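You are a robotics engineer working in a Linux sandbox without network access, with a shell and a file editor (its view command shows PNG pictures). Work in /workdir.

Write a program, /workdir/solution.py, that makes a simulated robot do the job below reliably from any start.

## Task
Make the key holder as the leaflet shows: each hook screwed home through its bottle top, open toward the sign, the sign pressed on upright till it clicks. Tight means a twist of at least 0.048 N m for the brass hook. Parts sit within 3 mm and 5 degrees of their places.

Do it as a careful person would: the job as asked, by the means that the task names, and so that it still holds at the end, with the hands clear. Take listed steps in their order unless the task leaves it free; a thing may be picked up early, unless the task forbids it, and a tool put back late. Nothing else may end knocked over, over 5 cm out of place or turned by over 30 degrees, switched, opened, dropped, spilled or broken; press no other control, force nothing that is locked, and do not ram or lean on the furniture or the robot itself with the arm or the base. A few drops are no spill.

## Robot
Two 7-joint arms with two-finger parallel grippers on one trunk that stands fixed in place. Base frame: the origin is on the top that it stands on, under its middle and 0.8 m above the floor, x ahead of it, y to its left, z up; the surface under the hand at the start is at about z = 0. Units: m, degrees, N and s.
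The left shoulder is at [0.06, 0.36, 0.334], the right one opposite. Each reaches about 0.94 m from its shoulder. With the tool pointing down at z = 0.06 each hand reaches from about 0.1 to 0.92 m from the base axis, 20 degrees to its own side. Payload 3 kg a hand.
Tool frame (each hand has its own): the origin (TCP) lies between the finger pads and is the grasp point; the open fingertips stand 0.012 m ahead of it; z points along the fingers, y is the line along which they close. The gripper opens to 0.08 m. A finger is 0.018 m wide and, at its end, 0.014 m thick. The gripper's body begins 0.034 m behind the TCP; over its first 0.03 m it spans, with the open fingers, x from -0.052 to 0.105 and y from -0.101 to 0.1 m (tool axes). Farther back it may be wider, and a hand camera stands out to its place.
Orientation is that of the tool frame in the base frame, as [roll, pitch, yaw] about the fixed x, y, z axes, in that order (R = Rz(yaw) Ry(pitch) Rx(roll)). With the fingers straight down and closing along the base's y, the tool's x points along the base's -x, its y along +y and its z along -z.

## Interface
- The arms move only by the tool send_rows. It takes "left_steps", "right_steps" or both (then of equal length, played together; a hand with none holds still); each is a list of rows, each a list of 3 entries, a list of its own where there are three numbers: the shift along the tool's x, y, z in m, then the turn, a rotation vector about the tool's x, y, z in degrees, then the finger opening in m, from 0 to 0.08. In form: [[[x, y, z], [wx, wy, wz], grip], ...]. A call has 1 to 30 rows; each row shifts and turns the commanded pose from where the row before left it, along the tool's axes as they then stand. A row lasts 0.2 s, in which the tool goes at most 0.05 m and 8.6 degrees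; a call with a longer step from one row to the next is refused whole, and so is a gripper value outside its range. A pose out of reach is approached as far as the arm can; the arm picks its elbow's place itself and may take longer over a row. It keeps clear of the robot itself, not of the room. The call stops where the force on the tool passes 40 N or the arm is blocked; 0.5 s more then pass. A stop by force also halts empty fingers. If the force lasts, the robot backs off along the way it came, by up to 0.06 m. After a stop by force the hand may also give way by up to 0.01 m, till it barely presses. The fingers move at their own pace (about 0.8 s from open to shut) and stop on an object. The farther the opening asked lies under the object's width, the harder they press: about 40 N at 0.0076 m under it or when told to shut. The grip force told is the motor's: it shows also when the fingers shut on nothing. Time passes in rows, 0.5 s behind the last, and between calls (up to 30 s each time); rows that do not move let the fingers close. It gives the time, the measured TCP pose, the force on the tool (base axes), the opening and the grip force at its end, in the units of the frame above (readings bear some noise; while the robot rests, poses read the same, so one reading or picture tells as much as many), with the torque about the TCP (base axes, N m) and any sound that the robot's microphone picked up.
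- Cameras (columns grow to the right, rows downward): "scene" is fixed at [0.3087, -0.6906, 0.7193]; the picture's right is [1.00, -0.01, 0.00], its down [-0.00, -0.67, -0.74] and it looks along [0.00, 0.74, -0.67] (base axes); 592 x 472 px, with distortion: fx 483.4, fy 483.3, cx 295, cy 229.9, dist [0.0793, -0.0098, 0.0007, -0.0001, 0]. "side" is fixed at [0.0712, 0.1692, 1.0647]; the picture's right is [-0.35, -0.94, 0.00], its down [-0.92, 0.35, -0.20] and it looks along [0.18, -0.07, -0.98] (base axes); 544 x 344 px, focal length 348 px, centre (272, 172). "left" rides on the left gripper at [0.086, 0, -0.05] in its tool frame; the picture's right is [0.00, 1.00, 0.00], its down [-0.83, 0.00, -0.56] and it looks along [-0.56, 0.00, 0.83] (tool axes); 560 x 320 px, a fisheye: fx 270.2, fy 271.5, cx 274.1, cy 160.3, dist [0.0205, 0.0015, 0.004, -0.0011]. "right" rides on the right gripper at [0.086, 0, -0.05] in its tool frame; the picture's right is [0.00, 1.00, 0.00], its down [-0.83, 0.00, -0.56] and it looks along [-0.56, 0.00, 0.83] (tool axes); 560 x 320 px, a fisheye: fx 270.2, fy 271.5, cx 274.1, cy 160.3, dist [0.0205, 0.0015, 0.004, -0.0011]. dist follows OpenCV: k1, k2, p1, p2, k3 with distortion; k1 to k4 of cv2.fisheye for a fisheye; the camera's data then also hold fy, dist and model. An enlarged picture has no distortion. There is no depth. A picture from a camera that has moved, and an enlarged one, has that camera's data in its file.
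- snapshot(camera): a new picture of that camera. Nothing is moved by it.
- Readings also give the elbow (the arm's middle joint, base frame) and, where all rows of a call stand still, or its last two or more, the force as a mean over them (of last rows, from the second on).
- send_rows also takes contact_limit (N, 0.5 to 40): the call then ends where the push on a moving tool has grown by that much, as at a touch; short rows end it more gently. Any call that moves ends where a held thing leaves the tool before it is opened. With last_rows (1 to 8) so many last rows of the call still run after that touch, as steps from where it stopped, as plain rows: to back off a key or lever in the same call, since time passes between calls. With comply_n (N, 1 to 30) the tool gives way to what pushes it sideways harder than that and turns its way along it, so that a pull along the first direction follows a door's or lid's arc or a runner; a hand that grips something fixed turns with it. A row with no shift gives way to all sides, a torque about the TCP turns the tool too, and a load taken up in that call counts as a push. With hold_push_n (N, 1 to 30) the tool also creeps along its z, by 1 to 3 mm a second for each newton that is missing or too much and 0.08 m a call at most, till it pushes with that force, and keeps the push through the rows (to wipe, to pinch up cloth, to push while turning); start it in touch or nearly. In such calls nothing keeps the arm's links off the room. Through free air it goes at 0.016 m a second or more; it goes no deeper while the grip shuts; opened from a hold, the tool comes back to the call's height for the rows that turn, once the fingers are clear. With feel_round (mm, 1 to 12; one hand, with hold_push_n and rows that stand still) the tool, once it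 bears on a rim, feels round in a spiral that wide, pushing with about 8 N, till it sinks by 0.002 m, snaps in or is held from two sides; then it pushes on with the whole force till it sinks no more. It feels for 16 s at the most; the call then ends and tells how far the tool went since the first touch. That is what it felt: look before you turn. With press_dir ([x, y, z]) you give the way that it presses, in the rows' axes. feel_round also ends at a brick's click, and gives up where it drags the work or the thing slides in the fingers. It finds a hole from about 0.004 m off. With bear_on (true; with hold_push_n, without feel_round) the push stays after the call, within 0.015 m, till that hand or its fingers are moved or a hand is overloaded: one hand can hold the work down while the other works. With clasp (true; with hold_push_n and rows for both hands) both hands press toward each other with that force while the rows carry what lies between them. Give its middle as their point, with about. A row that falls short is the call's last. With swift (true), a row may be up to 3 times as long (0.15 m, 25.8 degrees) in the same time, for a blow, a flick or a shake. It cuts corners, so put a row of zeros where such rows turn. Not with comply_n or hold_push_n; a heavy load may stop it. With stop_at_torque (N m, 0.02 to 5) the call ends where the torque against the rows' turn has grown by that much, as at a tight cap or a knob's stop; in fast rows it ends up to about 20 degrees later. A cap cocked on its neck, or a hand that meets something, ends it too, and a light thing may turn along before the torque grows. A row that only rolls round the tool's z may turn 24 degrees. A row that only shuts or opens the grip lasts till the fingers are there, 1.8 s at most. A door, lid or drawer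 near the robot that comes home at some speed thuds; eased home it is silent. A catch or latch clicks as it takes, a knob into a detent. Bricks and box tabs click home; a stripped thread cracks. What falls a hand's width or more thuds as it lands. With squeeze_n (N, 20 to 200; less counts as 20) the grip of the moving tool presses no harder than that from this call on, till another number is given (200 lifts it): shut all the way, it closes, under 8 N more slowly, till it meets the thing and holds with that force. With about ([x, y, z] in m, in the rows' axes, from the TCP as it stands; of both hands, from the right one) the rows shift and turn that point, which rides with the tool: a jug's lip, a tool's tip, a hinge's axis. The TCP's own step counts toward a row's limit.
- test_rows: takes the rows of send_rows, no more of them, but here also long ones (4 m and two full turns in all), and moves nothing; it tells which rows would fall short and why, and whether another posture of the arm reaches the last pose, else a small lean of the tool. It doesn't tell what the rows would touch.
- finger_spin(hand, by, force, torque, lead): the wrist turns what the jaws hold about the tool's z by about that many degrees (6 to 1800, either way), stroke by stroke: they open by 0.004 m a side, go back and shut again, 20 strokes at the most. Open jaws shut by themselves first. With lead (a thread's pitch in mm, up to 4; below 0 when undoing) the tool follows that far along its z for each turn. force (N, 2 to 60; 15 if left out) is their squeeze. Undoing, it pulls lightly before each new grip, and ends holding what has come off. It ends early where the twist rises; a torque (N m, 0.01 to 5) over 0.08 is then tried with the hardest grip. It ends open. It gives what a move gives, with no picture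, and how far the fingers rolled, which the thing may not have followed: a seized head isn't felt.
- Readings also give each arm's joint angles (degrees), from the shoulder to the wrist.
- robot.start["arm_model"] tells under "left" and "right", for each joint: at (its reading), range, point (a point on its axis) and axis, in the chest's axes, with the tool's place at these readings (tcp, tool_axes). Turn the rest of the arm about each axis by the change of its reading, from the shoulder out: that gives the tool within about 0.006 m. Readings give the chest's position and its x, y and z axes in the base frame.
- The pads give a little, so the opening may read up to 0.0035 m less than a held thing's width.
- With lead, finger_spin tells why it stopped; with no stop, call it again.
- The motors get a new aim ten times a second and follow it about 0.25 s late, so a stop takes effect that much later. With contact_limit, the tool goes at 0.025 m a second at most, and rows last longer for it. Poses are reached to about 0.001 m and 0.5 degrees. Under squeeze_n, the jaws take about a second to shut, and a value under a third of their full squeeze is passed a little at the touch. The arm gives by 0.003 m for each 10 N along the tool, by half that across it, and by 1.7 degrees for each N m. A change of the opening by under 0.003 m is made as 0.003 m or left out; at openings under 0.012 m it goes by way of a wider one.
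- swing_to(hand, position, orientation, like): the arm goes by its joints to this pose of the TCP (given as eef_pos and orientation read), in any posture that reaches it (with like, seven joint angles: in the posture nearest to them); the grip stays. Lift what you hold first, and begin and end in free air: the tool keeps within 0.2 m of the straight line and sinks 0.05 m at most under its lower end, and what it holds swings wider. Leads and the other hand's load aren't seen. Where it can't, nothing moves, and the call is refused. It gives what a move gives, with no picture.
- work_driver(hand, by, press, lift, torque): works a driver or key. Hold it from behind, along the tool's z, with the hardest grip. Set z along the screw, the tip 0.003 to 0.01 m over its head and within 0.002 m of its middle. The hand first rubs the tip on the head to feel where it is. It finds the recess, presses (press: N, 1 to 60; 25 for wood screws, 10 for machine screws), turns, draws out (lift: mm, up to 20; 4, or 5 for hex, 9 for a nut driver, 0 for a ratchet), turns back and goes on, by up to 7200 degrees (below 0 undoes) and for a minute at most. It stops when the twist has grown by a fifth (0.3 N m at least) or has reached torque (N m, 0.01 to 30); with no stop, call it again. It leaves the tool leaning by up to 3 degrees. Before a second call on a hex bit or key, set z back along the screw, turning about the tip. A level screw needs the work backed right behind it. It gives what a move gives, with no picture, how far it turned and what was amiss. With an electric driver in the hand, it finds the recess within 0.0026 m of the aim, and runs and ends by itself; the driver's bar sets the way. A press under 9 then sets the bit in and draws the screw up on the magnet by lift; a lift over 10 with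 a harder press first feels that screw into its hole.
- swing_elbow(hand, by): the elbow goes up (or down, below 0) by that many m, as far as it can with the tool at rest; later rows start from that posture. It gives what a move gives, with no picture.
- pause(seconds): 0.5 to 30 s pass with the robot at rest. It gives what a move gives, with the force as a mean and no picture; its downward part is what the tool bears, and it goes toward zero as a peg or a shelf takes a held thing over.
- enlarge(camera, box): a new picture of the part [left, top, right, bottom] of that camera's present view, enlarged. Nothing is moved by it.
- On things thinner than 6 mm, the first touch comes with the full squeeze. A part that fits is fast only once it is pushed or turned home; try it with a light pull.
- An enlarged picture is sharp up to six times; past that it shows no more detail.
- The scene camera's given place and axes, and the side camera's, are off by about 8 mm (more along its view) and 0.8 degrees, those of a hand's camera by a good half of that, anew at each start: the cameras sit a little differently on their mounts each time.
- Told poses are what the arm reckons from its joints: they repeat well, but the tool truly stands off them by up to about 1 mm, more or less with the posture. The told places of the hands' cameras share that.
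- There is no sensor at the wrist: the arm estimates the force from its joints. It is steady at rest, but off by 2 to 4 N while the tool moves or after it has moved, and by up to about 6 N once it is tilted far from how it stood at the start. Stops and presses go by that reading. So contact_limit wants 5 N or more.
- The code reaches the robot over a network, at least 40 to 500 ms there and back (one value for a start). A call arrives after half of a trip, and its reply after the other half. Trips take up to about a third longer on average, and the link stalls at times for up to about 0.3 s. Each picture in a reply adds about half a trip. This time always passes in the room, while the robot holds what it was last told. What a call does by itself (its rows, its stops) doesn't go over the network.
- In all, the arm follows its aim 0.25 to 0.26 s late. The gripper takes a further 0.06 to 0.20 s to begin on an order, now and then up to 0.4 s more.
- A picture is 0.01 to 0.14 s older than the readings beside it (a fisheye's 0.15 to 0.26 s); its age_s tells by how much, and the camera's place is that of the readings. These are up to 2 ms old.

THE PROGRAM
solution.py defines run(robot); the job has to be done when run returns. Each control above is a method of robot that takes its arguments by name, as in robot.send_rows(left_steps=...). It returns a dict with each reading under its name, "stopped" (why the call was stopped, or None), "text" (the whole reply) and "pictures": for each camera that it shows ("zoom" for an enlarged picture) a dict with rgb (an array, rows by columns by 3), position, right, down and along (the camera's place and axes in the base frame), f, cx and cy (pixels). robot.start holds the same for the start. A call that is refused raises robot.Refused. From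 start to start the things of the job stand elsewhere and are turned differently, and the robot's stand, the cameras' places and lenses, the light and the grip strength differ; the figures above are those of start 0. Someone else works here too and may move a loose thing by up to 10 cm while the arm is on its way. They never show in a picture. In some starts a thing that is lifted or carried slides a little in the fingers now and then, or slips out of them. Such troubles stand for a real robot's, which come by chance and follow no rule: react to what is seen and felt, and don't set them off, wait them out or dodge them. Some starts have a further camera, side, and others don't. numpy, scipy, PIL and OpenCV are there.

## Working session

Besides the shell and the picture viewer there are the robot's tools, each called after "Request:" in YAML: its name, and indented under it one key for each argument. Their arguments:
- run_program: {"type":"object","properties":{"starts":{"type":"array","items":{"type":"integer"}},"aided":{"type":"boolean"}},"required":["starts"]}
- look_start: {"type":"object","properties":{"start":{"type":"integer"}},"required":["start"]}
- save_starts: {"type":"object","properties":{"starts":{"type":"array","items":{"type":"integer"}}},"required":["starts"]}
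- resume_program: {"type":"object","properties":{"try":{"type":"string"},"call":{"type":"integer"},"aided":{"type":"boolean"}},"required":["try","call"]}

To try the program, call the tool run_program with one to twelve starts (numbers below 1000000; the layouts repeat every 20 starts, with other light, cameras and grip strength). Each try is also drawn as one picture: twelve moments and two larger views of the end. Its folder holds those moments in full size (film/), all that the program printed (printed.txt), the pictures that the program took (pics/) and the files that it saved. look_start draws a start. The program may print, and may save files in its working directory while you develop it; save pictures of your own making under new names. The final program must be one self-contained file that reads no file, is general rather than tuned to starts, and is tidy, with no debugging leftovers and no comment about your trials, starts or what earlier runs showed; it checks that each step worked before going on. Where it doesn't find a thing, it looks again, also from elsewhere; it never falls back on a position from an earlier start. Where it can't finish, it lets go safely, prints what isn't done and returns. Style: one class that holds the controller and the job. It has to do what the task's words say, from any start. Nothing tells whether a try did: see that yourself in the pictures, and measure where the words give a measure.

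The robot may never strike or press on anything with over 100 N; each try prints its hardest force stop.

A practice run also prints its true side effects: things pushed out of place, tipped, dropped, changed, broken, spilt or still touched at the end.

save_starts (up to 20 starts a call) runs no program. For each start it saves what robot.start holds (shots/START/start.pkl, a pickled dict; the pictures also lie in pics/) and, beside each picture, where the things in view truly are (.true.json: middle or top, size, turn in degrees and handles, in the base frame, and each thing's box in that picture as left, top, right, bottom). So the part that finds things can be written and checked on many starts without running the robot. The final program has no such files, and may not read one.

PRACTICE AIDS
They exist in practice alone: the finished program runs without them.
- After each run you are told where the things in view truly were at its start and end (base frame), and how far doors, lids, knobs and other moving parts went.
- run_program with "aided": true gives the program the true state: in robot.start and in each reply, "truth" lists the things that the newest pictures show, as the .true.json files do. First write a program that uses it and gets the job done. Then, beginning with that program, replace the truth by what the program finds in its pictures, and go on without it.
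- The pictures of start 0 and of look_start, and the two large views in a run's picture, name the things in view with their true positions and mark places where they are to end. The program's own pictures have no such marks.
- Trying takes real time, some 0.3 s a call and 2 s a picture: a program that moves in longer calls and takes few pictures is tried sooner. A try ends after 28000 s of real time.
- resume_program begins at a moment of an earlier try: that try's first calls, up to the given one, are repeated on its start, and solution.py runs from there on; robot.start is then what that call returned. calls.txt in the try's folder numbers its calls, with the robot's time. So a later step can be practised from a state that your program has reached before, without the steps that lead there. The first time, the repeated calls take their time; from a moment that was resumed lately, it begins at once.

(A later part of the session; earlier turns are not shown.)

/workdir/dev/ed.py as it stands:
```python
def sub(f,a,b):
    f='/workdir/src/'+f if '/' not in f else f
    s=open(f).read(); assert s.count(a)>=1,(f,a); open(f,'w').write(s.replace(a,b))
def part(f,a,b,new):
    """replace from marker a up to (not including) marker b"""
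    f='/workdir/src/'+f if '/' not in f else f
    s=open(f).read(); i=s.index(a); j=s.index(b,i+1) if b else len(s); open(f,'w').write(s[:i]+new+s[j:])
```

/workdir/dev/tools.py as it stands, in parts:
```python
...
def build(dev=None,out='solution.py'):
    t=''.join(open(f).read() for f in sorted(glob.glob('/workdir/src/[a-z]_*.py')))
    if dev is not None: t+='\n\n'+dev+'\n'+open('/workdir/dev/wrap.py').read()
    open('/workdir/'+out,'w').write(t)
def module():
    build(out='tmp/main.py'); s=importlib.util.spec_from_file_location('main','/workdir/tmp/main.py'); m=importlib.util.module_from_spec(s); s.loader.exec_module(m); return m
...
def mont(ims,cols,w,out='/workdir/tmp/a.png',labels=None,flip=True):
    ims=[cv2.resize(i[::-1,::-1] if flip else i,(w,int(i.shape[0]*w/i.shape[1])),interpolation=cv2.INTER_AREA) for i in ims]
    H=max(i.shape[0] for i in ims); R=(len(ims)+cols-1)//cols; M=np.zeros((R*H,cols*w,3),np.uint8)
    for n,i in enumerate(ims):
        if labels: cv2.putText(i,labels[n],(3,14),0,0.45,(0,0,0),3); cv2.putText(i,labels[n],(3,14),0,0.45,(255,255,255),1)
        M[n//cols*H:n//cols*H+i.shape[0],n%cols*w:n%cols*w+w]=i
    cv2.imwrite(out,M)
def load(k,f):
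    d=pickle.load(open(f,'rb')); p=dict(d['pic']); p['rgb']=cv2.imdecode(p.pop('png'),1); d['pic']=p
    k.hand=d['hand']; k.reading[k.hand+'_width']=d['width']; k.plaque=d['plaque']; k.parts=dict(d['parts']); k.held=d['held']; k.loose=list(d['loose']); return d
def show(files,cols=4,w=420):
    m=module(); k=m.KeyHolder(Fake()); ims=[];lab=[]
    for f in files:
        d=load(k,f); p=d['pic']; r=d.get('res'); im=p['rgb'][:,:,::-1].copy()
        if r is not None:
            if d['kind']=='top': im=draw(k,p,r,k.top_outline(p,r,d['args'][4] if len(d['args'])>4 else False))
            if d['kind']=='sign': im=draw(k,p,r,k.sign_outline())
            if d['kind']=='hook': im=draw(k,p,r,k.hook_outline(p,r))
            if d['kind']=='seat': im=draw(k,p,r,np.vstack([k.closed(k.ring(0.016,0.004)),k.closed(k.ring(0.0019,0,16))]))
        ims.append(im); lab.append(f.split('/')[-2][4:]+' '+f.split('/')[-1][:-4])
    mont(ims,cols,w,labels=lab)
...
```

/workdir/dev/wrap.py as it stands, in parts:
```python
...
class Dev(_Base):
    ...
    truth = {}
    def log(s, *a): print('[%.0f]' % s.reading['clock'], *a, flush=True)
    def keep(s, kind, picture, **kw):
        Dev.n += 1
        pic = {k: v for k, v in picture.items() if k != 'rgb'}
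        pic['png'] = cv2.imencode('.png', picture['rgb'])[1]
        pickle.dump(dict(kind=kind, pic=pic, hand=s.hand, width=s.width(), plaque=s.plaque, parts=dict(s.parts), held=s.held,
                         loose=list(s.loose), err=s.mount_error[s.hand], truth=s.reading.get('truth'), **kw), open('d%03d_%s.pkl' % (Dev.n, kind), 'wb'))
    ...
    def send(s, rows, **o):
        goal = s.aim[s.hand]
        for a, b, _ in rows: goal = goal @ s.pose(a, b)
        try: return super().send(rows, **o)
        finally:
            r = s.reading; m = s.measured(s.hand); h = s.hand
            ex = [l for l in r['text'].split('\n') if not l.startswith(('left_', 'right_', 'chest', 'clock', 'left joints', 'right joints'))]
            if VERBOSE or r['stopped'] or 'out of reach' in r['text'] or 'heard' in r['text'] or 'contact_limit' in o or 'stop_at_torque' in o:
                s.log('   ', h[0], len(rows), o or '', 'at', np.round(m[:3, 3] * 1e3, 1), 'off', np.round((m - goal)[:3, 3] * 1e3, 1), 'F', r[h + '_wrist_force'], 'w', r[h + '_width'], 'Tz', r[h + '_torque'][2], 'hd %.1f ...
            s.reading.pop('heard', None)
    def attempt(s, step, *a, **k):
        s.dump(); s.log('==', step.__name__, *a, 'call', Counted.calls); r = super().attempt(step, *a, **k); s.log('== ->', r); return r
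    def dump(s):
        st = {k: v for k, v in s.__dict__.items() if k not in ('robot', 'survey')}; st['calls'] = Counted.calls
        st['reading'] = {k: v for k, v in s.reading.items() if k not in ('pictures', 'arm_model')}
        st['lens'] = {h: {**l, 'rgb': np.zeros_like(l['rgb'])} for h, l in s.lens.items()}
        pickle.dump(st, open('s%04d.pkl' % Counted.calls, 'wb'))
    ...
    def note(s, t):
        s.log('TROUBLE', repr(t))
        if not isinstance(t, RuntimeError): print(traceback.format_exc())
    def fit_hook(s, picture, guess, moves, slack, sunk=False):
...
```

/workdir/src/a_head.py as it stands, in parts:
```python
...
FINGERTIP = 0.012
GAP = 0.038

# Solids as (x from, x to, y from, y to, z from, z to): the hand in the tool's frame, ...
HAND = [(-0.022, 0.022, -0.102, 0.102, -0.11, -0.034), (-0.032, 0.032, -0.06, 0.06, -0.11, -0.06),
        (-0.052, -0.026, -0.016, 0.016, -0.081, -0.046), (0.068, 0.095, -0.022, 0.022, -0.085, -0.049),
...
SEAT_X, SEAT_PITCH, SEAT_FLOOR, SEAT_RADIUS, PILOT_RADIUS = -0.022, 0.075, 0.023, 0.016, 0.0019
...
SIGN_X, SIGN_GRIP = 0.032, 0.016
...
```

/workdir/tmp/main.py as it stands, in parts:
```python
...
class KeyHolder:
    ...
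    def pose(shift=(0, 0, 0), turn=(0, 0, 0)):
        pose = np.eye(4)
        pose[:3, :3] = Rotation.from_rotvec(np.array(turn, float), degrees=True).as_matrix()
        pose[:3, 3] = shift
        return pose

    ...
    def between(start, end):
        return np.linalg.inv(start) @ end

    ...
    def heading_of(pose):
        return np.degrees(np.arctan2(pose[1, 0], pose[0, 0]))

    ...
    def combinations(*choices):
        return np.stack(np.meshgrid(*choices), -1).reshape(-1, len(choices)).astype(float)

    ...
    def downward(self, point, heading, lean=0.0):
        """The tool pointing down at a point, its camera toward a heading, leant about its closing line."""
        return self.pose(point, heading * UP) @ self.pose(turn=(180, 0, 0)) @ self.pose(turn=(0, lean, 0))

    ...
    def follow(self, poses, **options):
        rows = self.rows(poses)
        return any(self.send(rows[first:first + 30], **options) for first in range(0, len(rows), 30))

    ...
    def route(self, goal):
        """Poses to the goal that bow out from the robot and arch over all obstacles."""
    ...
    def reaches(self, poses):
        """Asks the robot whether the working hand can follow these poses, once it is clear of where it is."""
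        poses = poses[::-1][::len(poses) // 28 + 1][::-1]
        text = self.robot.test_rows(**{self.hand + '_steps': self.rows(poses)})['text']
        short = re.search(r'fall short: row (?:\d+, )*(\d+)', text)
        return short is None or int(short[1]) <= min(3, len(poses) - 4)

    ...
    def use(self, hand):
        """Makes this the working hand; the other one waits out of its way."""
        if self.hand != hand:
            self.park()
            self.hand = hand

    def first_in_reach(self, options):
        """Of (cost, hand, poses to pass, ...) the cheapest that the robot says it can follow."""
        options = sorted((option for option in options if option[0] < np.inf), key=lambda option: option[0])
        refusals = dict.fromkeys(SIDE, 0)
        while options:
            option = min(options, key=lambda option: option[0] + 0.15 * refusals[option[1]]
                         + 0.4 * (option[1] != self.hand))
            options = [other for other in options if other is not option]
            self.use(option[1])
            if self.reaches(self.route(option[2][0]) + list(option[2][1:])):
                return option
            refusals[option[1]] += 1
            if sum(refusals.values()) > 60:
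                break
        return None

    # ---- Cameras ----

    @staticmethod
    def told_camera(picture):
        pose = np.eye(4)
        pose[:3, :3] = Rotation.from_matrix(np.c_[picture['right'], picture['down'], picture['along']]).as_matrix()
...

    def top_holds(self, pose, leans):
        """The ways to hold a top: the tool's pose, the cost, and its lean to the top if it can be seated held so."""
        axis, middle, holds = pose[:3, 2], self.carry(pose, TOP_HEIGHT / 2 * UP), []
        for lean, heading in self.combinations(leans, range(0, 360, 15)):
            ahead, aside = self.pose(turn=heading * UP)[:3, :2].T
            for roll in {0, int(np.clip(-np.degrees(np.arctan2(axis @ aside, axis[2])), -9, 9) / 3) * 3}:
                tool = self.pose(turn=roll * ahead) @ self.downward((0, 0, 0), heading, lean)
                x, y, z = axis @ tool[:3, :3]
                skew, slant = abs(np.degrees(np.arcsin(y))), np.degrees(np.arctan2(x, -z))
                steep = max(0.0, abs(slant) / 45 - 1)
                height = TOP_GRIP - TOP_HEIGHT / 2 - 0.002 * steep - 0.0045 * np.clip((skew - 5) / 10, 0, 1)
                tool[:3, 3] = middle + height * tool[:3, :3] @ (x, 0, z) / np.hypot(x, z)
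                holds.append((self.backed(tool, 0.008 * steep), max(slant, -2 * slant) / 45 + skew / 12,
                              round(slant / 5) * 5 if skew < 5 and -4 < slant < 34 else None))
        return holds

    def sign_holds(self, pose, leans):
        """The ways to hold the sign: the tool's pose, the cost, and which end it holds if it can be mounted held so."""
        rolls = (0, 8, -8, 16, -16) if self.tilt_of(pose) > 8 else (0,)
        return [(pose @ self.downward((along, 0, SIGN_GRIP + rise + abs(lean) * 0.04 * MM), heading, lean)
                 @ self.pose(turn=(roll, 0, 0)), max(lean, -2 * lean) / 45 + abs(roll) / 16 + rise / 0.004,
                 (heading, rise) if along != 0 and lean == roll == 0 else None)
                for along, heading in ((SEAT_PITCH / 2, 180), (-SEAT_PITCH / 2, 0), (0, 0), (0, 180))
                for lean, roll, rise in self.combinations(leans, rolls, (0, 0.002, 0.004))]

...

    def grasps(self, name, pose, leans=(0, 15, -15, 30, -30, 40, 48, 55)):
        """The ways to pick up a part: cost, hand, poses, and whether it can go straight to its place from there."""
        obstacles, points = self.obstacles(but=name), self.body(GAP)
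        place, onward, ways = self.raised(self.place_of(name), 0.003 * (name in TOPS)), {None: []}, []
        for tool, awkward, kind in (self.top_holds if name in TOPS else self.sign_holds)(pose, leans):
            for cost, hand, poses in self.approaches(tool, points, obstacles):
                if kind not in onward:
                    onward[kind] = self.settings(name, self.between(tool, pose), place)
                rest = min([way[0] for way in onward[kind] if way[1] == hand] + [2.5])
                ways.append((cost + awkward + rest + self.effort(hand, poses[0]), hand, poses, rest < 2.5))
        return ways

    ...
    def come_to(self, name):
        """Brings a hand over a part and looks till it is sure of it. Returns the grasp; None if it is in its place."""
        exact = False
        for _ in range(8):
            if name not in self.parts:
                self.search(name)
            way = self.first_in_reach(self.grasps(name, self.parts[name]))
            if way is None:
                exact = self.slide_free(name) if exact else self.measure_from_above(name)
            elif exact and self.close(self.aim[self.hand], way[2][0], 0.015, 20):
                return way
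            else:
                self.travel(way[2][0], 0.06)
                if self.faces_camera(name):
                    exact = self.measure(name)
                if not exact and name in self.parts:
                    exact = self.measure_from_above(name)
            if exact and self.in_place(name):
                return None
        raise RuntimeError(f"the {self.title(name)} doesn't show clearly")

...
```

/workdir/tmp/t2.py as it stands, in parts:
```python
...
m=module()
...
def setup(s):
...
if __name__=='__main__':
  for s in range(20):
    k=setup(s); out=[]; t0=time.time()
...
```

```bash
cd /workdir && cat > tmp/e1.py <<'E'
import sys; sys.path.insert(0,'/workdir/dev')
from ed import *
part('b_control.py',"    def first_in_reach(",None,'''    def first_in_reach(self, options):
        """Of (cost, hand, poses to pass, ...) the cheapest that the robot says it can follow.

        A refusal counts against all options of that hand, and most against those that end in a like pose.
        """
        costs = np.array([option[0] for option in options], float)
        for _ in range(70):
            if not np.isfinite(costs).any():
                break
            hands = np.array([option[1] for option in options])
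            best = np.argmin(costs + 0.4 * (hands != self.hand))
            _, hand, poses = options[best][:3]
            self.use(hand)
            if self.reaches(self.route(poses[0]) + list(poses[1:])):
                return options[best]
            unlike = np.linalg.norm([option[2][-1] - poses[-1] for option in options], axis=(1, 2))
            costs += (hands == hand) * (0.1 + np.maximum(0, 0.4 - unlike))
            costs[best] = np.inf
        return None

''')
F='e_job.py'
sub(F,"def top_holds(self, pose, leans):","def top_holds(self, pose, leans, fine):")
sub(F,"self.combinations(leans, range(0, 360, 15)):\n            ahead","self.combinations(leans, range(0, 360, 5 if fine else 15)):\n            ahead")
sub(F,"def sign_holds(self, pose, leans):","def sign_holds(self, pose, leans, fine):")
sub(F,"""                for along, heading in ((SEAT_PITCH / 2, 180), (-SEAT_PITCH / 2, 0), (0, 0), (0, 180))
""","""                for along, heading in ends + (self.combinations((-0.048, -0.02, 0.02, 0.048), (0, 180)).tolist() if fine else [])
""")
sub(F,"""        return [(pose @ self.downward((along, 0, SIGN_GRIP""","""        ends = [(SEAT_PITCH / 2, 180), (-SEAT_PITCH / 2, 0), (0, 0), (0, 180)]
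        return [(pose @ self.downward((along, 0, SIGN_GRIP""")
sub(F,"(heading, rise) if along != 0 and","(heading, rise) if abs(along) == SEAT_PITCH / 2 and")
sub(F,"def grasps(self, name, pose, leans=(0, 15, -15, 30, -30, 40, 48, 55)):","def grasps(self, name, pose, leans=LEANS, fine=False):")
sub(F,"self.sign_holds)(pose, leans):","self.sign_holds)(pose, leans, fine):")
sub(F,"""            way = self.first_in_reach(self.grasps(name, self.parts[name]))
            if way is None:
""","""            way = self.first_in_reach(self.grasps(name, self.parts[name]))
            if way is None and exact:
                way = self.first_in_reach(self.grasps(name, self.parts[name], FINE_LEANS, fine=True))
            if way is None:
""")
sub('a_head.py',"GAP = 0.038\n","GAP = 0.038\nLEANS = (0, 15, -15, 30, -30, 40, 50)\nFINE_LEANS = (-37, -22, -7, 0, 7, 22, 35, 43, 46, 48, 50, 52, 54, 57)\n")
sub('/workdir/tmp/t2.py',"        if W:\n","        if len(W)<12:\n            out.append('[%d]'%len(W)); W=sorted(k.grasps(n,k.parts[n],m.FINE_LEANS,True),key=lambda w:w[0])\n        if W:\n")
sub('/workdir/tmp/t2.py',"for s in range(20):","for s in map(int,sys.argv[1:]):")
E
python3 tmp/e1.py; nproc; python3 -c "
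import sys; sys.path.insert(0,'dev')
from tools import *
module()"; sed -i "s/^m=module()/import importlib.util as iu; _s=iu.spec_from_file_location('main','\/workdir\/tmp\/main.py'); m=iu.module_from_spec(_s); _s.loader.exec_module(m)/" tmp/t2.py; time (for i in 0 1 2 3; do OMP_NUM_THREADS=1 python3 tmp/t2.py $(seq $i 4 19) > tmp/p$i.txt & done; wait); cat tmp/p?.txt | sort -n
```

```text
2
0 red:158 c1.4 r t0 l0 D | ora:59 c2.3 l t30 l1 D | yel:37 c4.5 r t15 l15 R | gre:89 c0.6 r t0 l0 D | blu:146 c1.3 r t0 l0 D | sig:78 c0.9 l t0 l0 D 27.7
1 red:102 c1.4 r t0 l0 D | ora:54 c2.4 l t30 l1 D | yel:35 c0.6 l t0 l0 D | gre:23 c1.8 l t0 l0 D | blu:121 c0.8 r t0 l0 D | sig:85 c0.8 l t0 l0 D 31.6
2 red:195 c0.6 l t0 l0 D | ora:93 c1.5 l t30 l2 D | [0] | yel:12 c6.0 r t43 l43 R | gre:152 c1.5 r t0 l0 D | blu:22 c5.7 l t50 l81 R | sig:48 c1.9 r t0 l0 D 56.0
3 red:55 c4.3 r t16 l15 R | ora:148 c0.6 l t0 l0 D | yel:95 c0.6 l t0 l0 D | gre:137 c0.6 l t0 l0 D | blu:41 c4.2 r t15 l46 R | sig:36 c3.5 r t0 l0 R 30.5
4 red:111 c0.6 r t0 l0 D | ora:169 c0.6 r t0 l0 D | yel:25 c0.7 l t0 l0 D | gre:52 c0.6 l t0 l0 D | blu:77 c0.9 l t0 l0 D | sig:63 c0.8 l t0 l0 D 26.5
5 red:165 c1.4 r t0 l0 D | ora:47 c1.2 r t0 l0 D | yel:114 c0.6 r t0 l0 D | gre:44 c4.2 r t9 l36 R | blu:33 c2.8 l t40 l7 D | sig:95 c0.9 l t0 l0 D 27.1
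6 red:183 c0.6 r t0 l0 D | ora:156 c0.6 l t0 l0 D | yel:129 c0.6 r t0 l0 D | gre:50 c0.6 l t0 l0 D | blu:108 c2.9 r t0 l0 R | sig:66 c0.8 l t0 l0 D 25.8
7 red:21 c1.5 l t0 l0 D | ora:134 c0.6 r t0 l0 D | yel:70 c0.7 r t0 l0 D | gre:22 c3.6 l t40 l9 D | blu:165 c1.3 l t0 l0 D | sig:54 c3.3 l t0 l0 R 26.4
8 red:223 c0.6 r t0 l0 D | ora:26 c1.7 l t0 l0 D | yel:61 c1.0 r t0 l0 D | gre:156 c1.5 r t0 l0 D | blu:204 c1.5 l t0 l0 D | sig:34 c4.8 l t15 l15 R 20.2
9 red:57 c4.2 r t9 l36 R | ora:32 c0.6 l t0 l0 D | yel:203 c0.7 l t0 l0 D | gre:193 c1.2 l t0 l0 D | blu:144 c0.6 l t0 l0 D | sig:51 c1.4 r t0 l0 D 20.5
10 red:129 c0.6 r t0 l0 D | ora:24 c5.5 r t50 l79 R | yel:123 c0.6 r t0 l0 D | gre:38 c1.7 r t0 l0 D | blu:22 c5.2 l t15 l49 R | sig:75 c1.3 l t0 l0 D 17.6
11 red:189 c0.6 r t0 l0 D | ora:122 c0.6 l t0 l0 D | yel:54 c3.5 r t16 l9 D | [4] | gre:4 c4.3 l t22 l22 D | blu:187 c1.4 l t0 l0 D | [0] | sig:NONE 45.1
12 red:55 c2.1 r t30 l1 D | [7] | ora:39 c6.2 l t49 l79 R | yel:103 c0.6 l t0 l0 D | gre:78 c0.6 l t0 l0 D | blu:81 c1.4 r t0 l0 D | sig:30 c5.2 l t7 l16 R 28.6
13 red:91 c0.6 r t0 l0 D | ora:49 c4.1 r t0 l29 R | yel:79 c2.1 l t40 l1 D | [4] | gre:14 c1.6 l t0 l0 D | blu:111 c1.3 r t0 l0 D | sig:58 c1.1 l t0 l0 D 38.8
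14 red:81 c0.6 r t0 l0 D | ora:120 c0.6 r t0 l0 D | yel:76 c0.7 r t0 l0 D | gre:133 c0.6 r t0 l0 D | blu:73 c1.7 l t30 l1 D | sig:38 c1.8 r t0 l0 D 16.4
15 red:44 c0.6 r t0 l0 D | ora:71 c1.5 l t30 l3 D | yel:152 c0.6 r t0 l0 D | gre:38 c4.7 r t15 l15 R | blu:35 c3.9 r t17 l17 D | sig:48 c3.2 l t0 l0 R 23.3
16 red:44 c4.0 l t16 l11 R | ora:150 c0.6 r t0 l0 D | yel:60 c0.6 r t0 l0 D | [2] | gre:NONE | blu:118 c1.3 r t0 l0 D | sig:84 c0.9 l t0 l0 D 25.7
17 red:205 c0.6 r t0 l0 D | ora:178 c0.6 r t0 l0 D | yel:50 c0.6 l t0 l0 D | gre:56 c4.2 l t15 l48 R | blu:118 c2.8 r t0 l0 R | sig:21 c3.9 r t0 l0 R 13.2
18 red:51 c2.8 l t0 l0 R | ora:15 c5.3 r t15 l15 R | yel:36 c0.6 l t0 l0 D | gre:121 c1.0 r t0 l0 D | blu:29 c3.9 r t17 l17 D | sig:93 c1.0 r t0 l0 D 12.7
19 red:67 c3.4 l t40 l6 D | ora:63 c0.6 r t0 l0 D | yel:28 c1.6 r t0 l0 D | gre:17 c2.6 l t40 l4 D | blu:70 c2.6 l t16 l10 D | sig:90 c0.9 l t0 l0 D 12.2
real	2m19.093s
user	4m3.936s
sys	0m24.542s
```

```bash
cd /workdir && sed -i 's/^FINE_LEANS = .*/FINE_LEANS = LEANS + (-37, -22, -7, 7, 22, 35, 43, 46, 48, 52, 54, 57)/' src/a_head.py && python3 -c "
import sys; sys.path.insert(0,'dev')
from tools import *
module()"; cat > tmp/t12.py <<'E'
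import sys; sys.path.insert(0,'tmp'); sys.argv=sys.argv[:1]
from t2 import *
for s,n in ((16,'green'),(11,'sign'),(11,'green'),(2,'yellow'),(13,'green'),(12,'sign'),(8,'sign')):
    k=setup(s); p=k.parts[n]
    print(s,n,'world',np.round(p[:3,3],3),'plaque',np.round(k.between(k.plaque,p)[:3,3],3),'axis',np.round(p[:3,2],2),'hd %.0f'%k.heading_of(p))
ims=[]
for s in (16,11,2,12):
    d=pickle.load(open(f'shots/{s}/start.pkl','rb')); print(list(d['pictures']))
    ims.append(d['pictures']['scene']['rgb'][:,:,::-1].copy())
mont(ims,2,700,flip=False)
E
python3 tmp/t12.py
```

```text
16 green world [0.196 0.362 0.008] plaque [-0.099  0.352  0.008] axis [0.   0.56 0.83] hd 0
11 sign world [ 0.209 -0.084  0.009] plaque [-0.086 -0.044  0.009] axis [0. 0. 1.] hd -89
11 green world [0.462 0.276 0.009] plaque [0.167 0.316 0.009] axis [0. 0. 1.] hd 0
2 yellow world [0.423 0.137 0.009] plaque [0.128 0.227 0.009] axis [0. 0. 1.] hd 0
13 green world [0.413 0.221 0.009] plaque [0.118 0.211 0.009] axis [0. 0. 1.] hd 0
12 sign world [ 0.3   -0.346  0.007] plaque [ 0.005 -0.356  0.007] axis [ 0.01 -0.39  0.92] hd -179
8 sign world [ 0.3   -0.405  0.009] plaque [ 0.005 -0.315  0.009] axis [0. 0. 1.] hd 76
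['scene', 'right', 'left', 'side']
['scene', 'right', 'left', 'side']
['scene', 'right', 'left', 'side']
['scene', 'right', 'left', 'side']
```

View /workdir/tmp/a.png

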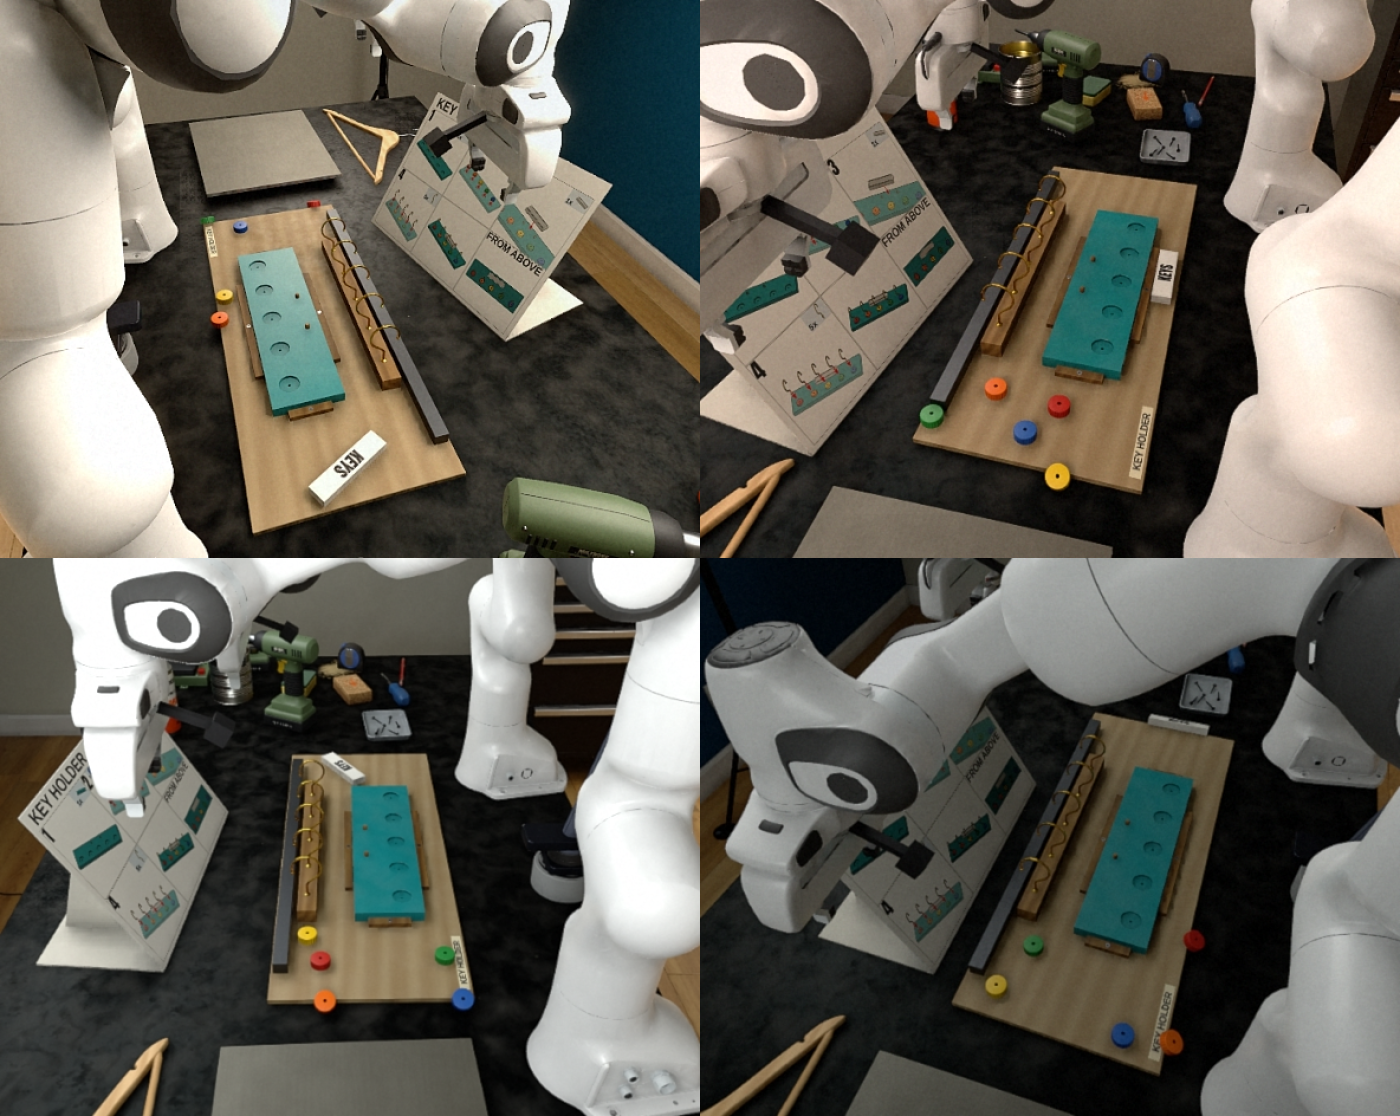

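```bash
cd /workdir && cat > tmp/e1.py <<'E'
import sys; sys.path.insert(0,'/workdir/dev')
from ed import *
W='/workdir/dev/wrap.py'
# keep the long log in a file; print only the short one
sub(W,"    def log(s, *a): print('[%.0f]' % s.reading['clock'], *a, flush=True)","""    def log(s, *a):
        t = ' '.join(['[%.0f]' % s.reading['clock']] + [str(x) for x in a])
        for x, y in (("{'stop_at_torque': 0.3}", 'T'), ("{'contact_limit': 8}", 'C'), ('array', ''), ('np.float64', ''), ('stopped in row', 'STOP')): t = t.replace(x, y)
        open('log.txt', 'a').write(t.split(' hand): the force on the tool changed')[0].split(' hand): the torque grew')[0] + '\\n')
        if 'TROUBLE' in t or '== -> False' in t: print(t[:160], flush=True)""")
sub(W,"print(traceback.format_exc())","s.log(traceback.format_exc())")
sub(W,"            s.reading.pop('heard', None)","            s.reading.pop('heard', None); s.watch()")
sub(W,"    def dump(s):","""    seen = {}
    def watch(s):
        for t in s.reading.get('truth') or []:
            if 'centre' in t and ('drilled' in t['name'] or 'sign' in t['name']):
                n = t['name'].split()[1]; c = np.array(t['centre']); b = Dev.seen.get(n); Dev.seen[n] = c
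                if s.held and s.held[0] == n: Dev.seen[n] = None
                elif b is not None and np.linalg.norm(c - b) > 0.004: s.log('  MOVED', n, b, c, t['tilt'])
    def dump(s):""")
E
python3 tmp/e1.py; python3 dev/tools.py "VERBOSE=0; HOOKS=[]"; cat > dev/lg.sh <<'E'
#!/bin/bash
# lg.sh run [from-time] [to-time]: short log
awk -v a=${2:-0} -v b=${3:-99999} '{t=substr($1,2)+0; if ($1 !~ /^\[/ || (t>=a && t<=b)) print}' /workdir/runs/$1/log.txt | grep -v "^\[[0-9]*\]     [lr] " | grep -v "noticed\|  seat " | cut -c1-${W:-170}
E
chmod +x dev/lg.sh
```

```text
(no output)
```

Request:
run_program:
  starts: [2,11,12,16]
  aided: true

```text
start 2: the program ran to its end; ended at 487 s after 243 calls; force stops 0; side effects: none; picture: runs/022_start2/film.png
truly, at the start (base frame, m): drilled red top middle [0.402, 0.191, 0.015], turned 16.0 degrees; drilled orange top middle [0.394, 0.267, 0.012], turned -159.0 degrees; drilled yellow top middle [0.423, 0.137, 0.015], turned -144.0 degrees; drilled green top middle [0.218, 0.183, 0.015], turned -128.0 degrees; drilled blue top middle [0.203, 0.266, 0.012], turned 41.0 degrees; brass hook middle [0.425, 0.06, 0.061], turned -90.0 degrees; brass hook middle [0.425, -0.015, 0.061], turned -90.0 degrees; brass hook middle [0.425, -0.09, 0.061], turned -90.0 degrees; brass hook middle [0.425, -0.165, 0.061], turned -90.0 degrees; brass hook middle [0.425, -0.24, 0.061], turned -90.0 degrees; white sign middle [0.366, -0.368, 0.016], turned -56.0 degrees; key holder leaflet middle [0.705, -0.025, 0.133], turned -96.0 degrees; key holder board middle [0.33, -0.09, 0.017], turned -90.0 degrees; cordless screwdriver middle [0.488, -0.607, 0.13], turned -28.0 degrees; direction switch middle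 [0.483, -0.609, 0.16], slid to 0.0 (shut 0.0, open 0.008); screwdriver trigger middle [0.498, -0.612, 0.14], slid to -0.0 (shut 0.0, open 0.008)
truly, at the end (base frame, m): drilled red top middle [0.273, 0.059, 0.029], turned 16.0 degrees; drilled orange top middle [0.273, -0.016, 0.029], turned 129.0 degrees; drilled yellow top middle [0.272, -0.091, 0.029], turned 156.0 degrees; drilled green top middle [0.272, -0.166, 0.029], turned -157.0 degrees; drilled blue top middle [0.274, -0.241, 0.029], turned -14.0 degrees; brass hook middle [0.425, 0.06, 0.061], turned -90.0 degrees; brass hook middle [0.425, -0.015, 0.061], turned -90.0 degrees; brass hook middle [0.425, -0.09, 0.061], turned -90.0 degrees; brass hook middle [0.425, -0.165, 0.061], turned -90.0 degrees; brass hook middle [0.425, -0.24, 0.061], turned -90.0 degrees; white sign middle [0.327, -0.091, 0.034], turned -90.0 degrees; cordless screwdriver middle [0.488, -0.607, 0.13], turned -28.0 degrees; bit holder middle [0.57, -0.651, 0.189], turned to 0.0 degrees (shut 0.0, open 360.0); battery pack middle [0.487, -0.607, 0.03], turned -28.0 degrees; silver top board middle [0.36, 0.545, 0.024], turned -89.0 degrees; orange spray button middle [0.77, -0.57, 0.19], slid to -0.0 (shut 0.0, open 0.003)
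truly, parts that move: direction switch slides from 0 (shut) to 8 (open) mm: 0 at the start, 0 to 0 on the way, 0 at the end; screwdriver trigger slides from 0 (shut) to 8 (open) mm: -0 at the start, -0 to -0 on the way, -0 at the end; orange spray button slides from 0 (shut) to 3 (open) mm: -0 at the start, -0 to -0 on the way, -0 at the end; bit holder turns from 0 (shut) to 360 (open) degrees: 0 at the start, 0 to 0 on the way, 0 at the end
The key holder is made.

start 11: the program ran to its end; ended at 438 s after 197 calls; force stops 0; side effects: none; picture: runs/022_start11/film.png
truly, at the start (base frame, m): drilled red top middle [0.308, 0.219, 0.015], turned -88.0 degrees; drilled orange top middle [0.397, 0.212, 0.015], turned -74.0 degrees; drilled yellow top middle [0.284, 0.319, 0.011], turned -94.0 degrees; drilled green top middle [0.462, 0.276, 0.015], turned -148.0 degrees; drilled blue top middle [0.339, 0.27, 0.015], turned -134.0 degrees; brass hook middle [0.425, 0.11, 0.061], turned -90.0 degrees; brass hook middle [0.425, 0.035, 0.061], turned -90.0 degrees; brass hook middle [0.425, -0.04, 0.061], turned -90.0 degrees; brass hook middle [0.425, -0.115, 0.061], turned -90.0 degrees; brass hook middle [0.425, -0.19, 0.061], turned -90.0 degrees; white sign middle [0.209, -0.084, 0.016], turned -89.0 degrees; key holder leaflet middle [0.651, 0.139, 0.133], turned -98.0 degrees; key holder board middle [0.33, -0.04, 0.017], turned -90.0 degrees; teal plaque middle [0.295, -0.04, 0.022], turned -90.0 degrees; silver top board middle [0.36, 0.595, 0.024], turned -88.0 degrees; wooden hanger middle [0.668, 0.599, 0.006], turned -88.0 degrees
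truly, at the end (base frame, m): drilled red top middle [0.273, 0.111, 0.029], turned -88.0 degrees; drilled orange top middle [0.272, 0.036, 0.029], turned -75.0 degrees; drilled yellow top middle [0.273, -0.039, 0.029], turned -147.0 degrees; drilled green top middle [0.272, -0.115, 0.029], turned 168.0 degrees; drilled blue top middle [0.272, -0.19, 0.029], turned -179.0 degrees; brass hook middle [0.425, 0.11, 0.061], turned -90.0 degrees; brass hook middle [0.425, 0.035, 0.061], turned -90.0 degrees; brass hook middle [0.425, -0.04, 0.061], turned -90.0 degrees; brass hook middle [0.425, -0.115, 0.061], turned -90.0 degrees; brass hook middle [0.425, -0.19, 0.061], turned -90.0 degrees; white sign middle [0.209, -0.084, 0.016], turned -89.0 degrees; direction switch middle [0.483, -0.559, 0.16], slid to 0.0 (shut 0.0, open 0.008); bit holder middle [0.57, -0.601, 0.189], turned to 0.0 degrees (shut 0.0, open 360.0); cordless screwdriver middle [0.488, -0.557, 0.13], turned -28.0 degrees; screwdriver trigger middle [0.498, -0.562, 0.14], slid to -0.0 (shut 0.0, open 0.008); silver top board middle [0.36, 0.595, 0.024], turned -88.0 degrees
truly, parts that move: bit holder turns from 0 (shut) to 360 (open) degrees: 0 at the start, 0 to 0 on the way, 0 at the end; screwdriver trigger slides from 0 (shut) to 8 (open) mm: -0 at the start, -0 to -0 on the way, -0 at the end; direction switch slides from 0 (shut) to 8 (open) mm: 0 at the start, 0 to 0 on the way, 0 at the end
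[344] TROUBLE RuntimeError('no hand can get at the sign')
[356] TROUBLE RuntimeError('no hand can get at the sign')
[366] TROUBLE RuntimeError('no hand can get at the sign')
[378] TROUBLE RuntimeError('no hand can get at the sign')
[389] TROUBLE RuntimeError('no hand can get at the sign')
[400] TROUBLE RuntimeError('no hand can get at the sign')
[412] TROUBLE RuntimeError('no hand can get at the sign')
[423] TROUBLE RuntimeError('no hand can get at the sign')
[423] == -> False
Not done: the sign is not in place, and the steps after it are not done

start 12: the program ran to its end; ended at 285 s after 157 calls; force stops 0; side effects: none; picture: runs/022_start12/film.png
truly, at the start (base frame, m): drilled red top middle [0.178, 0.154, 0.012], turned 173.0 degrees; drilled orange top middle [0.18, 0.317, 0.013], turned 6.0 degrees; drilled yellow top middle [0.424, 0.321, 0.015], turned 55.0 degrees; drilled green top middle [0.398, 0.243, 0.015], turned 60.0 degrees; drilled blue top middle [0.241, 0.33, 0.015], turned 132.0 degrees; brass hook middle [0.425, 0.16, 0.061], turned -90.0 degrees; brass hook middle [0.425, 0.085, 0.061], turned -90.0 degrees; brass hook middle [0.425, 0.01, 0.061], turned -90.0 degrees; brass hook middle [0.425, -0.065, 0.061], turned -90.0 degrees; brass hook middle [0.425, -0.14, 0.061], turned -90.0 degrees; white sign middle [0.3, -0.349, 0.013], turned -179.0 degrees; key holder leaflet middle [0.614, 0.116, 0.133], turned -90.0 degrees; orange spray button middle [0.77, -0.47, 0.19], slid to -0.0 (shut 0.0, open 0.003); wooden hanger middle [0.668, 0.649, 0.006], turned -88.0 degrees; silver top board middle [0.36, 0.645, 0.024], turned -88.0 degrees; orange spray paint can middle [0.77, -0.47, 0.09], turned -90.0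 degrees
truly, at the end (base frame, m): drilled red top middle [0.272, 0.16, 0.029], turned 144.0 degrees; drilled orange top middle [0.272, 0.084, 0.029], turned -67.0 degrees; drilled yellow top middle [0.272, 0.009, 0.029], turned -5.0 degrees; drilled green top middle [0.273, -0.066, 0.029], turned 15.0 degrees; drilled blue top middle [0.273, -0.141, 0.029], turned 102.0 degrees; brass hook middle [0.425, 0.16, 0.061], turned -90.0 degrees; brass hook middle [0.425, 0.085, 0.061], turned -90.0 degrees; brass hook middle [0.425, 0.01, 0.061], turned -90.0 degrees; brass hook middle [0.425, -0.065, 0.061], turned -90.0 degrees; brass hook middle [0.425, -0.14, 0.061], turned -90.0 degrees; white sign middle [0.3, -0.349, 0.013], turned -179.0 degrees; bit holder middle [0.57, -0.551, 0.189], turned to 0.0 degrees (shut 0.0, open 360.0); direction switch middle [0.483, -0.509, 0.16], slid to 0.0 (shut 0.0, open 0.008); cordless screwdriver middle [0.488, -0.507, 0.13], turned -28.0 degrees; screwdriver trigger middle [0.498, -0.512, 0.14], slid to -0.0 (shut 0.0, open 0.008); silver top board middle [0.36, 0.645, 0.024], turned -88.0 degrees
truly, parts that move: orange spray button slides from 0 (shut) to 3 (open) mm: -0 at the start, -0 to -0 on the way, -0 at the end; direction switch slides from 0 (shut) to 8 (open) mm: 0 at the start, 0 to 0 on the way, 0 at the end; bit holder turns from 0 (shut) to 360 (open) degrees: 0 at the start, 0 to 0 on the way, 0 at the end; screwdriver trigger slides from 0 (shut) to 8 (open) mm: -0 at the start, -0 to -0 on the way, -0 at the end
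[116] TROUBLE RuntimeError('a pose was out of reach')
[254] TROUBLE RuntimeError("the sign doesn't show clearly")
[254] TROUBLE RuntimeError("the sign doesn't show clearly")
[254] TROUBLE RuntimeError("the sign doesn't show clearly")
[254] TROUBLE RuntimeError("the sign doesn't show clearly")
[254] TROUBLE RuntimeError("the sign doesn't show clearly")
[254] TROUBLE RuntimeError("the sign doesn't show clearly")
[254] TROUBLE RuntimeError("the sign doesn't show clearly")
[254] TROUBLE RuntimeError("the sign doesn't show clearly")
[254] == -> False
Not done: the sign is not in place, and the steps after it are not done

start 16: the program ran to its end; ended at 321 s after 195 calls; force stops 0; side effects: none; picture: runs/022_start16/film.png
truly, at the start (base frame, m): drilled red top middle [0.434, 0.368, 0.012], turned -177.0 degrees; drilled orange top middle [0.187, 0.043, 0.015], turned 81.0 degrees; drilled yellow top middle [0.202, 0.1, 0.015], turned 160.0 degrees; drilled green top middle [0.196, 0.365, 0.013], turned -147.0 degrees; drilled blue top middle [0.261, 0.316, 0.015], turned 46.0 degrees; brass hook middle [0.425, 0.16, 0.061], turned -90.0 degrees; brass hook middle [0.425, 0.085, 0.061], turned -90.0 degrees; brass hook middle [0.425, 0.01, 0.061], turned -90.0 degrees; brass hook middle [0.425, -0.065, 0.061], turned -90.0 degrees; brass hook middle [0.425, -0.14, 0.061], turned -90.0 degrees; white sign middle [0.323, -0.292, 0.016], turned -151.0 degrees; key holder leaflet middle [0.688, 0.096, 0.133], turned -75.0 degrees; key holder board middle [0.33, 0.01, 0.017], turned -90.0 degrees; teal plaque middle [0.295, 0.01, 0.022], turned -90.0 degrees; orange spray button middle [0.77, -0.47, 0.19], slid to -0.0 (shut 0.0,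 open 0.003)
truly, at the end (base frame, m): drilled red top middle [0.272, 0.16, 0.029], turned -131.0 degrees; drilled orange top middle [0.273, 0.085, 0.029], turned 95.0 degrees; drilled yellow top middle [0.274, 0.009, 0.029], turned 145.0 degrees; drilled green top middle [0.274, -0.066, 0.029], turned -155.0 degrees; drilled blue top middle [0.274, -0.141, 0.029], turned 16.0 degrees; brass hook middle [0.425, 0.16, 0.061], turned -90.0 degrees; brass hook middle [0.425, 0.085, 0.061], turned -90.0 degrees; brass hook middle [0.425, 0.01, 0.061], turned -90.0 degrees; brass hook middle [0.425, -0.065, 0.061], turned -90.0 degrees; brass hook middle [0.425, -0.14, 0.061], turned -90.0 degrees; white sign middle [0.327, 0.01, 0.034], turned -90.0 degrees; bit holder middle [0.57, -0.551, 0.189], turned to 0.0 degrees (shut 0.0, open 360.0); direction switch middle [0.483, -0.509, 0.16], slid to 0.0 (shut 0.0, open 0.008); cordless screwdriver middle [0.488, -0.507, 0.13], turned -28.0 degrees; silver top board middle [0.36, 0.645, 0.024], turned -89.0 degrees; battery pack middle [0.487, -0.507, 0.03], turned -28.0 degrees
truly, parts that move: orange spray button slides from 0 (shut) to 3 (open) mm: -0 at the start, -0 to -0 on the way, -0 at the end; bit holder turns from 0 (shut) to 360 (open) degrees: 0 at the start, 0 to 0 on the way, 0 at the end; direction switch slides from 0 (shut) to 8 (open) mm: 0 at the start, 0 to 0 on the way, 0 at the end; screwdriver trigger slides from 0 (shut) to 8 (open) mm: -0 at the start, -0 to -0 on the way, -0 at the end
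[181] TROUBLE RuntimeError('a pose was out of reach')
The key holder is made.
```

```bash
cd /workdir && echo == 12; dev/lg.sh 022_start12 75 150; dev/lg.sh 022_start12 240 255 | uniq | head -12; echo == 16; dev/lg.sh 022_start16 160 245; echo == 11;  dev/lg.sh 022_start11 320 346
```

```text
== 12
[76]  #8 top red  [271.6 159.4  28.3] tilt 0.2 err [-0.4 -0.6 -0.7] ttilt 0 share 0.98 
[76] == -> True
[76] == seat_top orange call 46
[85]   refused 3 of 9 ['r [0.174 0.316 0.023] t30 [  0.63 290.6 ]', 'r [0.173 0.316 0.023] t31 [  0.59 281.72]'] 
[88]  #10 top orange  [179.9 316.9  12.1] tilt 32.9 err [-0.1 -0.1 -0.9] ttilt 33 share 0.88 
[98]  picked orange left tilt 51 lean 82 heading 176 w 0.0288
[98]  put down
[116] TROUBLE RuntimeError('a pose was out of reach')
[121]  #12 top orange  [ 324.2 -139.6   32.3] tilt 0.3 err [ 0.2 -0.6 -0.7] ttilt 0 share 0.94 
[128]  #14 top orange  [ 323.5 -138.5   32.1] tilt 0.1 err [-0.5  0.5 -0.9] ttilt 0 share 0.94 
[140]  picked orange left tilt 0 lean 0 heading -30 w 0.029
[143]  #15 top orange held [271.3  85.   65.2] tilt 0.7 err [-0.7 -0.  -0.8] ttilt 0 share 1.00 slid [-0.6 -0.4  0.3]
[241]  picked blue right tilt 0 lean 0 heading -30 w 0.0286
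[245]  #33 top blue held [ 271.  -140.4   63.9] tilt 1.1 err [-1.   0.6 -1.1] ttilt 0 share 0.98 slid [-0.7 -0.6 -0.4]
[254]  #36 top blue  [ 272.6 -140.9   28.3] tilt 0.2 err [-0.4  0.1 -0.7] ttilt 0 share 0.98 
[254] == -> True
[254] == mount_sign call 156
[254]   refused 0 of 0 [] FAILED
[254]   refused 0 of 92 [] FAILED
[254]   refused 0 of 0 [] FAILED
[254]   refused 0 of 92 [] FAILED
[254]   refused 0 of 0 [] FAILED
[254]   refused 0 of 92 [] FAILED
[254]   refused 0 of 0 [] FAILED
== 16
[160]   refused 1 of 2 ['r [0.198 0.365 0.02 ] t40 [ 0.61 79.21]'] 
[164]  #24 top green  [196.6 364.6  12.2] tilt 34.2 err [ 0.6 -0.4 -0.8] ttilt 34 share 0.91 
[173]  picked green left tilt 40 lean 68 heading 135 w 0.0306
[173]  put down
[181] TROUBLE RuntimeError('a pose was out of reach')
[181]  put down
[207]  #26 top green  [247.4 257.8  13.8] tilt 0.3 err [ 0.4 -0.2 -1.2] ttilt 0 share 0.96 
[217]  picked green right tilt 0 lean 0 heading -75 w 0.0288
[220]  #27 top green held [274.2 -65.1  66.8] tilt 0.9 err [ 0.2 -0.1 -1.2] ttilt 0 share 1.00 slid [-0.4  0.2 -0. ]
[229]  #30 top green  [274.4 -66.4  28.4] tilt 0.2 err [ 0.4 -0.4 -0.6] ttilt 0 share 0.98 
[229] == -> True
[229] == seat_top blue call 136
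[235]  #32 top blue  [261.6 315.7  14. ] tilt 0.3 err [ 0.6 -0.3 -1. ] ttilt 0 share 1.00 
== 11
[324]  picked blue left tilt 0 lean 0 heading 135 w 0.0292
[328]  #37 top blue held [ 273.2 -189.5   66.5] tilt 0.7 err [ 1.2 -1.5  0.5] ttilt 0 share 1.00 slid [ 0.4  0.9 -0.2]
[338]  #40 top blue  [ 273.4 -190.6   29.4] tilt 0.2 err [ 1.4 -0.6  0.4] ttilt 0 share 0.98 
[338] == -> True
[338] == mount_sign call 172
[338]   refused 0 of 0 [] FAILED
[344]  #42 sign  [209.6 -84.7  16.2] tilt 0.9 yaw -88.9 err [ 0.6 -0.7  0.2] ttilt 0 tyaw -89.0 share 0.96
[344]   refused 0 of 0 [] FAILED
[344]   refused 0 of 0 [] FAILED
[344]  slide free sign
[344]   refused 0 of 0 [] FAILED
[344] TROUBLE RuntimeError('no hand can get at the sign')
[344]   refused 0 of 0 [] FAILED
```

```bash
cd /workdir && dev/lg.sh 022_start2 50 | grep -v "held\|== ->"; grep -h "out of reach" runs/022*/log.txt | cut -c1-330
```

```text
[52] cal right [-2.3  2.8  2.7] [-0.21  0.31 -0.04] plaque [294.6 -90.4  -0.2] -0.13
[52] == seat_top red call 25
[59]  #4 top red  [401.1 190.5  14.1] tilt 0.4 err [-0.9 -0.5 -0.9] ttilt 0 share 0.99 
[72]  picked red right tilt 0 lean 1 heading -15 w 0.0288
[85]  #8 top red  [272.2  58.4  28.9] tilt 0.2 err [-0.8 -0.6 -0.1] ttilt 0 share 0.96 
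[85] == seat_top orange call 47
[100]  #10 top orange  [394.2 268.4  12.4] tilt 29.1 err [0.2 1.4 0.4] ttilt 28 share 0.95 
[115]  picked orange left tilt 30 lean 1 heading -90 w 0.0289
[128]  #14 top orange  [273.3 -15.8  30. ] tilt 0.7 err [0.3 0.2 1. ] ttilt 0 share 0.98 
[128] == seat_top yellow call 69
[128]   refused 0 of 0 [] FAILED
[135]  #16 top yellow  [423.6 137.9  15.8] tilt 0.4 err [0.6 0.9 0.8] ttilt 0 share 0.97 
[147]  #18 top yellow  [422.1 137.1  15.4] tilt 1.3 err [-0.9  0.1  0.4] ttilt 0 share 1.00 
[158]   refused 1 of 8 ['l [0.422 0.137 0.027] t30 [ 0.3  31.34]'] 
[164]  #20 top yellow  [422.6 136.6  15. ] tilt 1.9 err [-0.4 -0.4  0. ] ttilt 0 share 1.00 
[177]  picked yellow right tilt 30 lean 32 heading -15 w 0.029
[177]  put down
[197]  #22 top yellow  [323.4  60.   32.6] tilt 0.2 err [-0.6  0.  -0.4] ttilt 0 share 0.99 
[211]  picked yellow right tilt 0 lean 0 heading -150 w 0.029
[223]  #26 top yellow  [271.7 -90.7  29.1] tilt 0.2 err [-1.3  0.3  0.1] ttilt 0 share 1.00 
[223] == seat_top green call 117
[230]  #28 top green  [217.8 183.2  14.5] tilt 0.2 err [-0.2  0.2 -0.5] ttilt 0 share 0.97 
[243]  picked green right tilt 0 lean 0 heading -135 w 0.029
[258]  #32 top green  [ 272.  -165.2   29. ] tilt 0.2 err [0.  0.8 0. ] ttilt 0 share 1.00 
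[258] == seat_top blue call 138
[271]  #34 top blue  [203.3 266.1  12.4] tilt 29.9 err [0.3 0.1 0.4] ttilt 31 share 0.97 
[283]  picked blue right tilt 30 lean 60 heading 90 w 0.0292
[283]  put down
[316]  #36 top blue  [324.2  60.5  33.3] tilt 0.4 err [ 1.2 -0.5  0.3] ttilt 0 share 1.00 
[329]  picked blue left tilt 0 lean 0 heading 135 w 0.0292
[342]  #40 top blue  [ 274.1 -240.8   29.4] tilt 0.5 err [0.1 0.2 0.4] ttilt 0 share 0.98 
[342] == mount_sign call 178
[351]  #42 sign  [ 366.1 -367.6   16.8] tilt 0.6 yaw -56.0 err [0.1 0.4 0.8] ttilt 0 tyaw -56.0 share 0.85
[364]   refused 2 of 50 ['r [ 0.345 -0.336  0.027] t1 [  0.22 298.87]', 'r [ 0.345 -0.336  0.025] t1 [  0.22 298.87]'] 
[373]  #44 sign  [ 365.9 -367.7   17.2] tilt 0.8 yaw -56.1 err [-0.1  0.3  1.2] ttilt 0 tyaw -56.0 share 0.78
[385]   refused 1 of 48 ['r [ 0.345 -0.337  0.026] t1 [  0.22 298.95]'] 
[395]  #46 sign  [ 366.  -367.6   17.1] tilt 0.9 yaw -56.1 err [0.  0.4 1.1] ttilt 0 tyaw -56.0 share 0.77
[406]  picked sign left tilt 1 lean 0 heading -56 w 0.0294
[406]  put down
[440]  #48 sign  [353.  187.4  15.8] tilt 0.1 yaw -150.4 err [-0.   0.4 -0.2] ttilt 0 tyaw -150.0 share 0.95
[451]  picked sign right tilt 0 lean 0 heading -150 w 0.0294
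[454]  #50 pegs (([-0.4, -0.2,  0.1]), (-90.1))
[466]  #52 sign  [326.4 -90.4  35. ] tilt 0.3 yaw -90.3 err [-0.6 -0.4 -0. ] ttilt 0 tyaw -90.0 share 0.90
[482] == fix_hook red call 242
[482] == fix_hook orange call 242
[482] == fix_hook yellow call 242
[482] == fix_hook green call 242
[482] == fix_hook blue call 242
[482] == <lambda> call 242
[116]     l 4  at [ 316.5 -157.4   50.7] off [ 11.6  31.6 -14.8] F [-0.3, 0.4, -0.7] w 0.0378 Tz 0.0 hd 83.2 left hand out of reach, approached as far as the arm can: row 1 (row 1: the arm would meet the robot's body; short by 0.008 m and 0.0 degrees)
[116] TROUBLE RuntimeError('a pose was out of reach')
[181]     l 8  at [207.5 353.2  48.5] off [-38.1  90.4  -5.5] F [-1.7, -0.7, -3.2] w 0.0306 Tz -0.02 hd 134.7 left hand out of reach, approached as far as the arm can: row 1 (row 1: joint 4 at its end (1 is at the shoulder); short by 0.005 m and 0.0 degrees)
[181] TROUBLE RuntimeError('a pose was out of reach')
```

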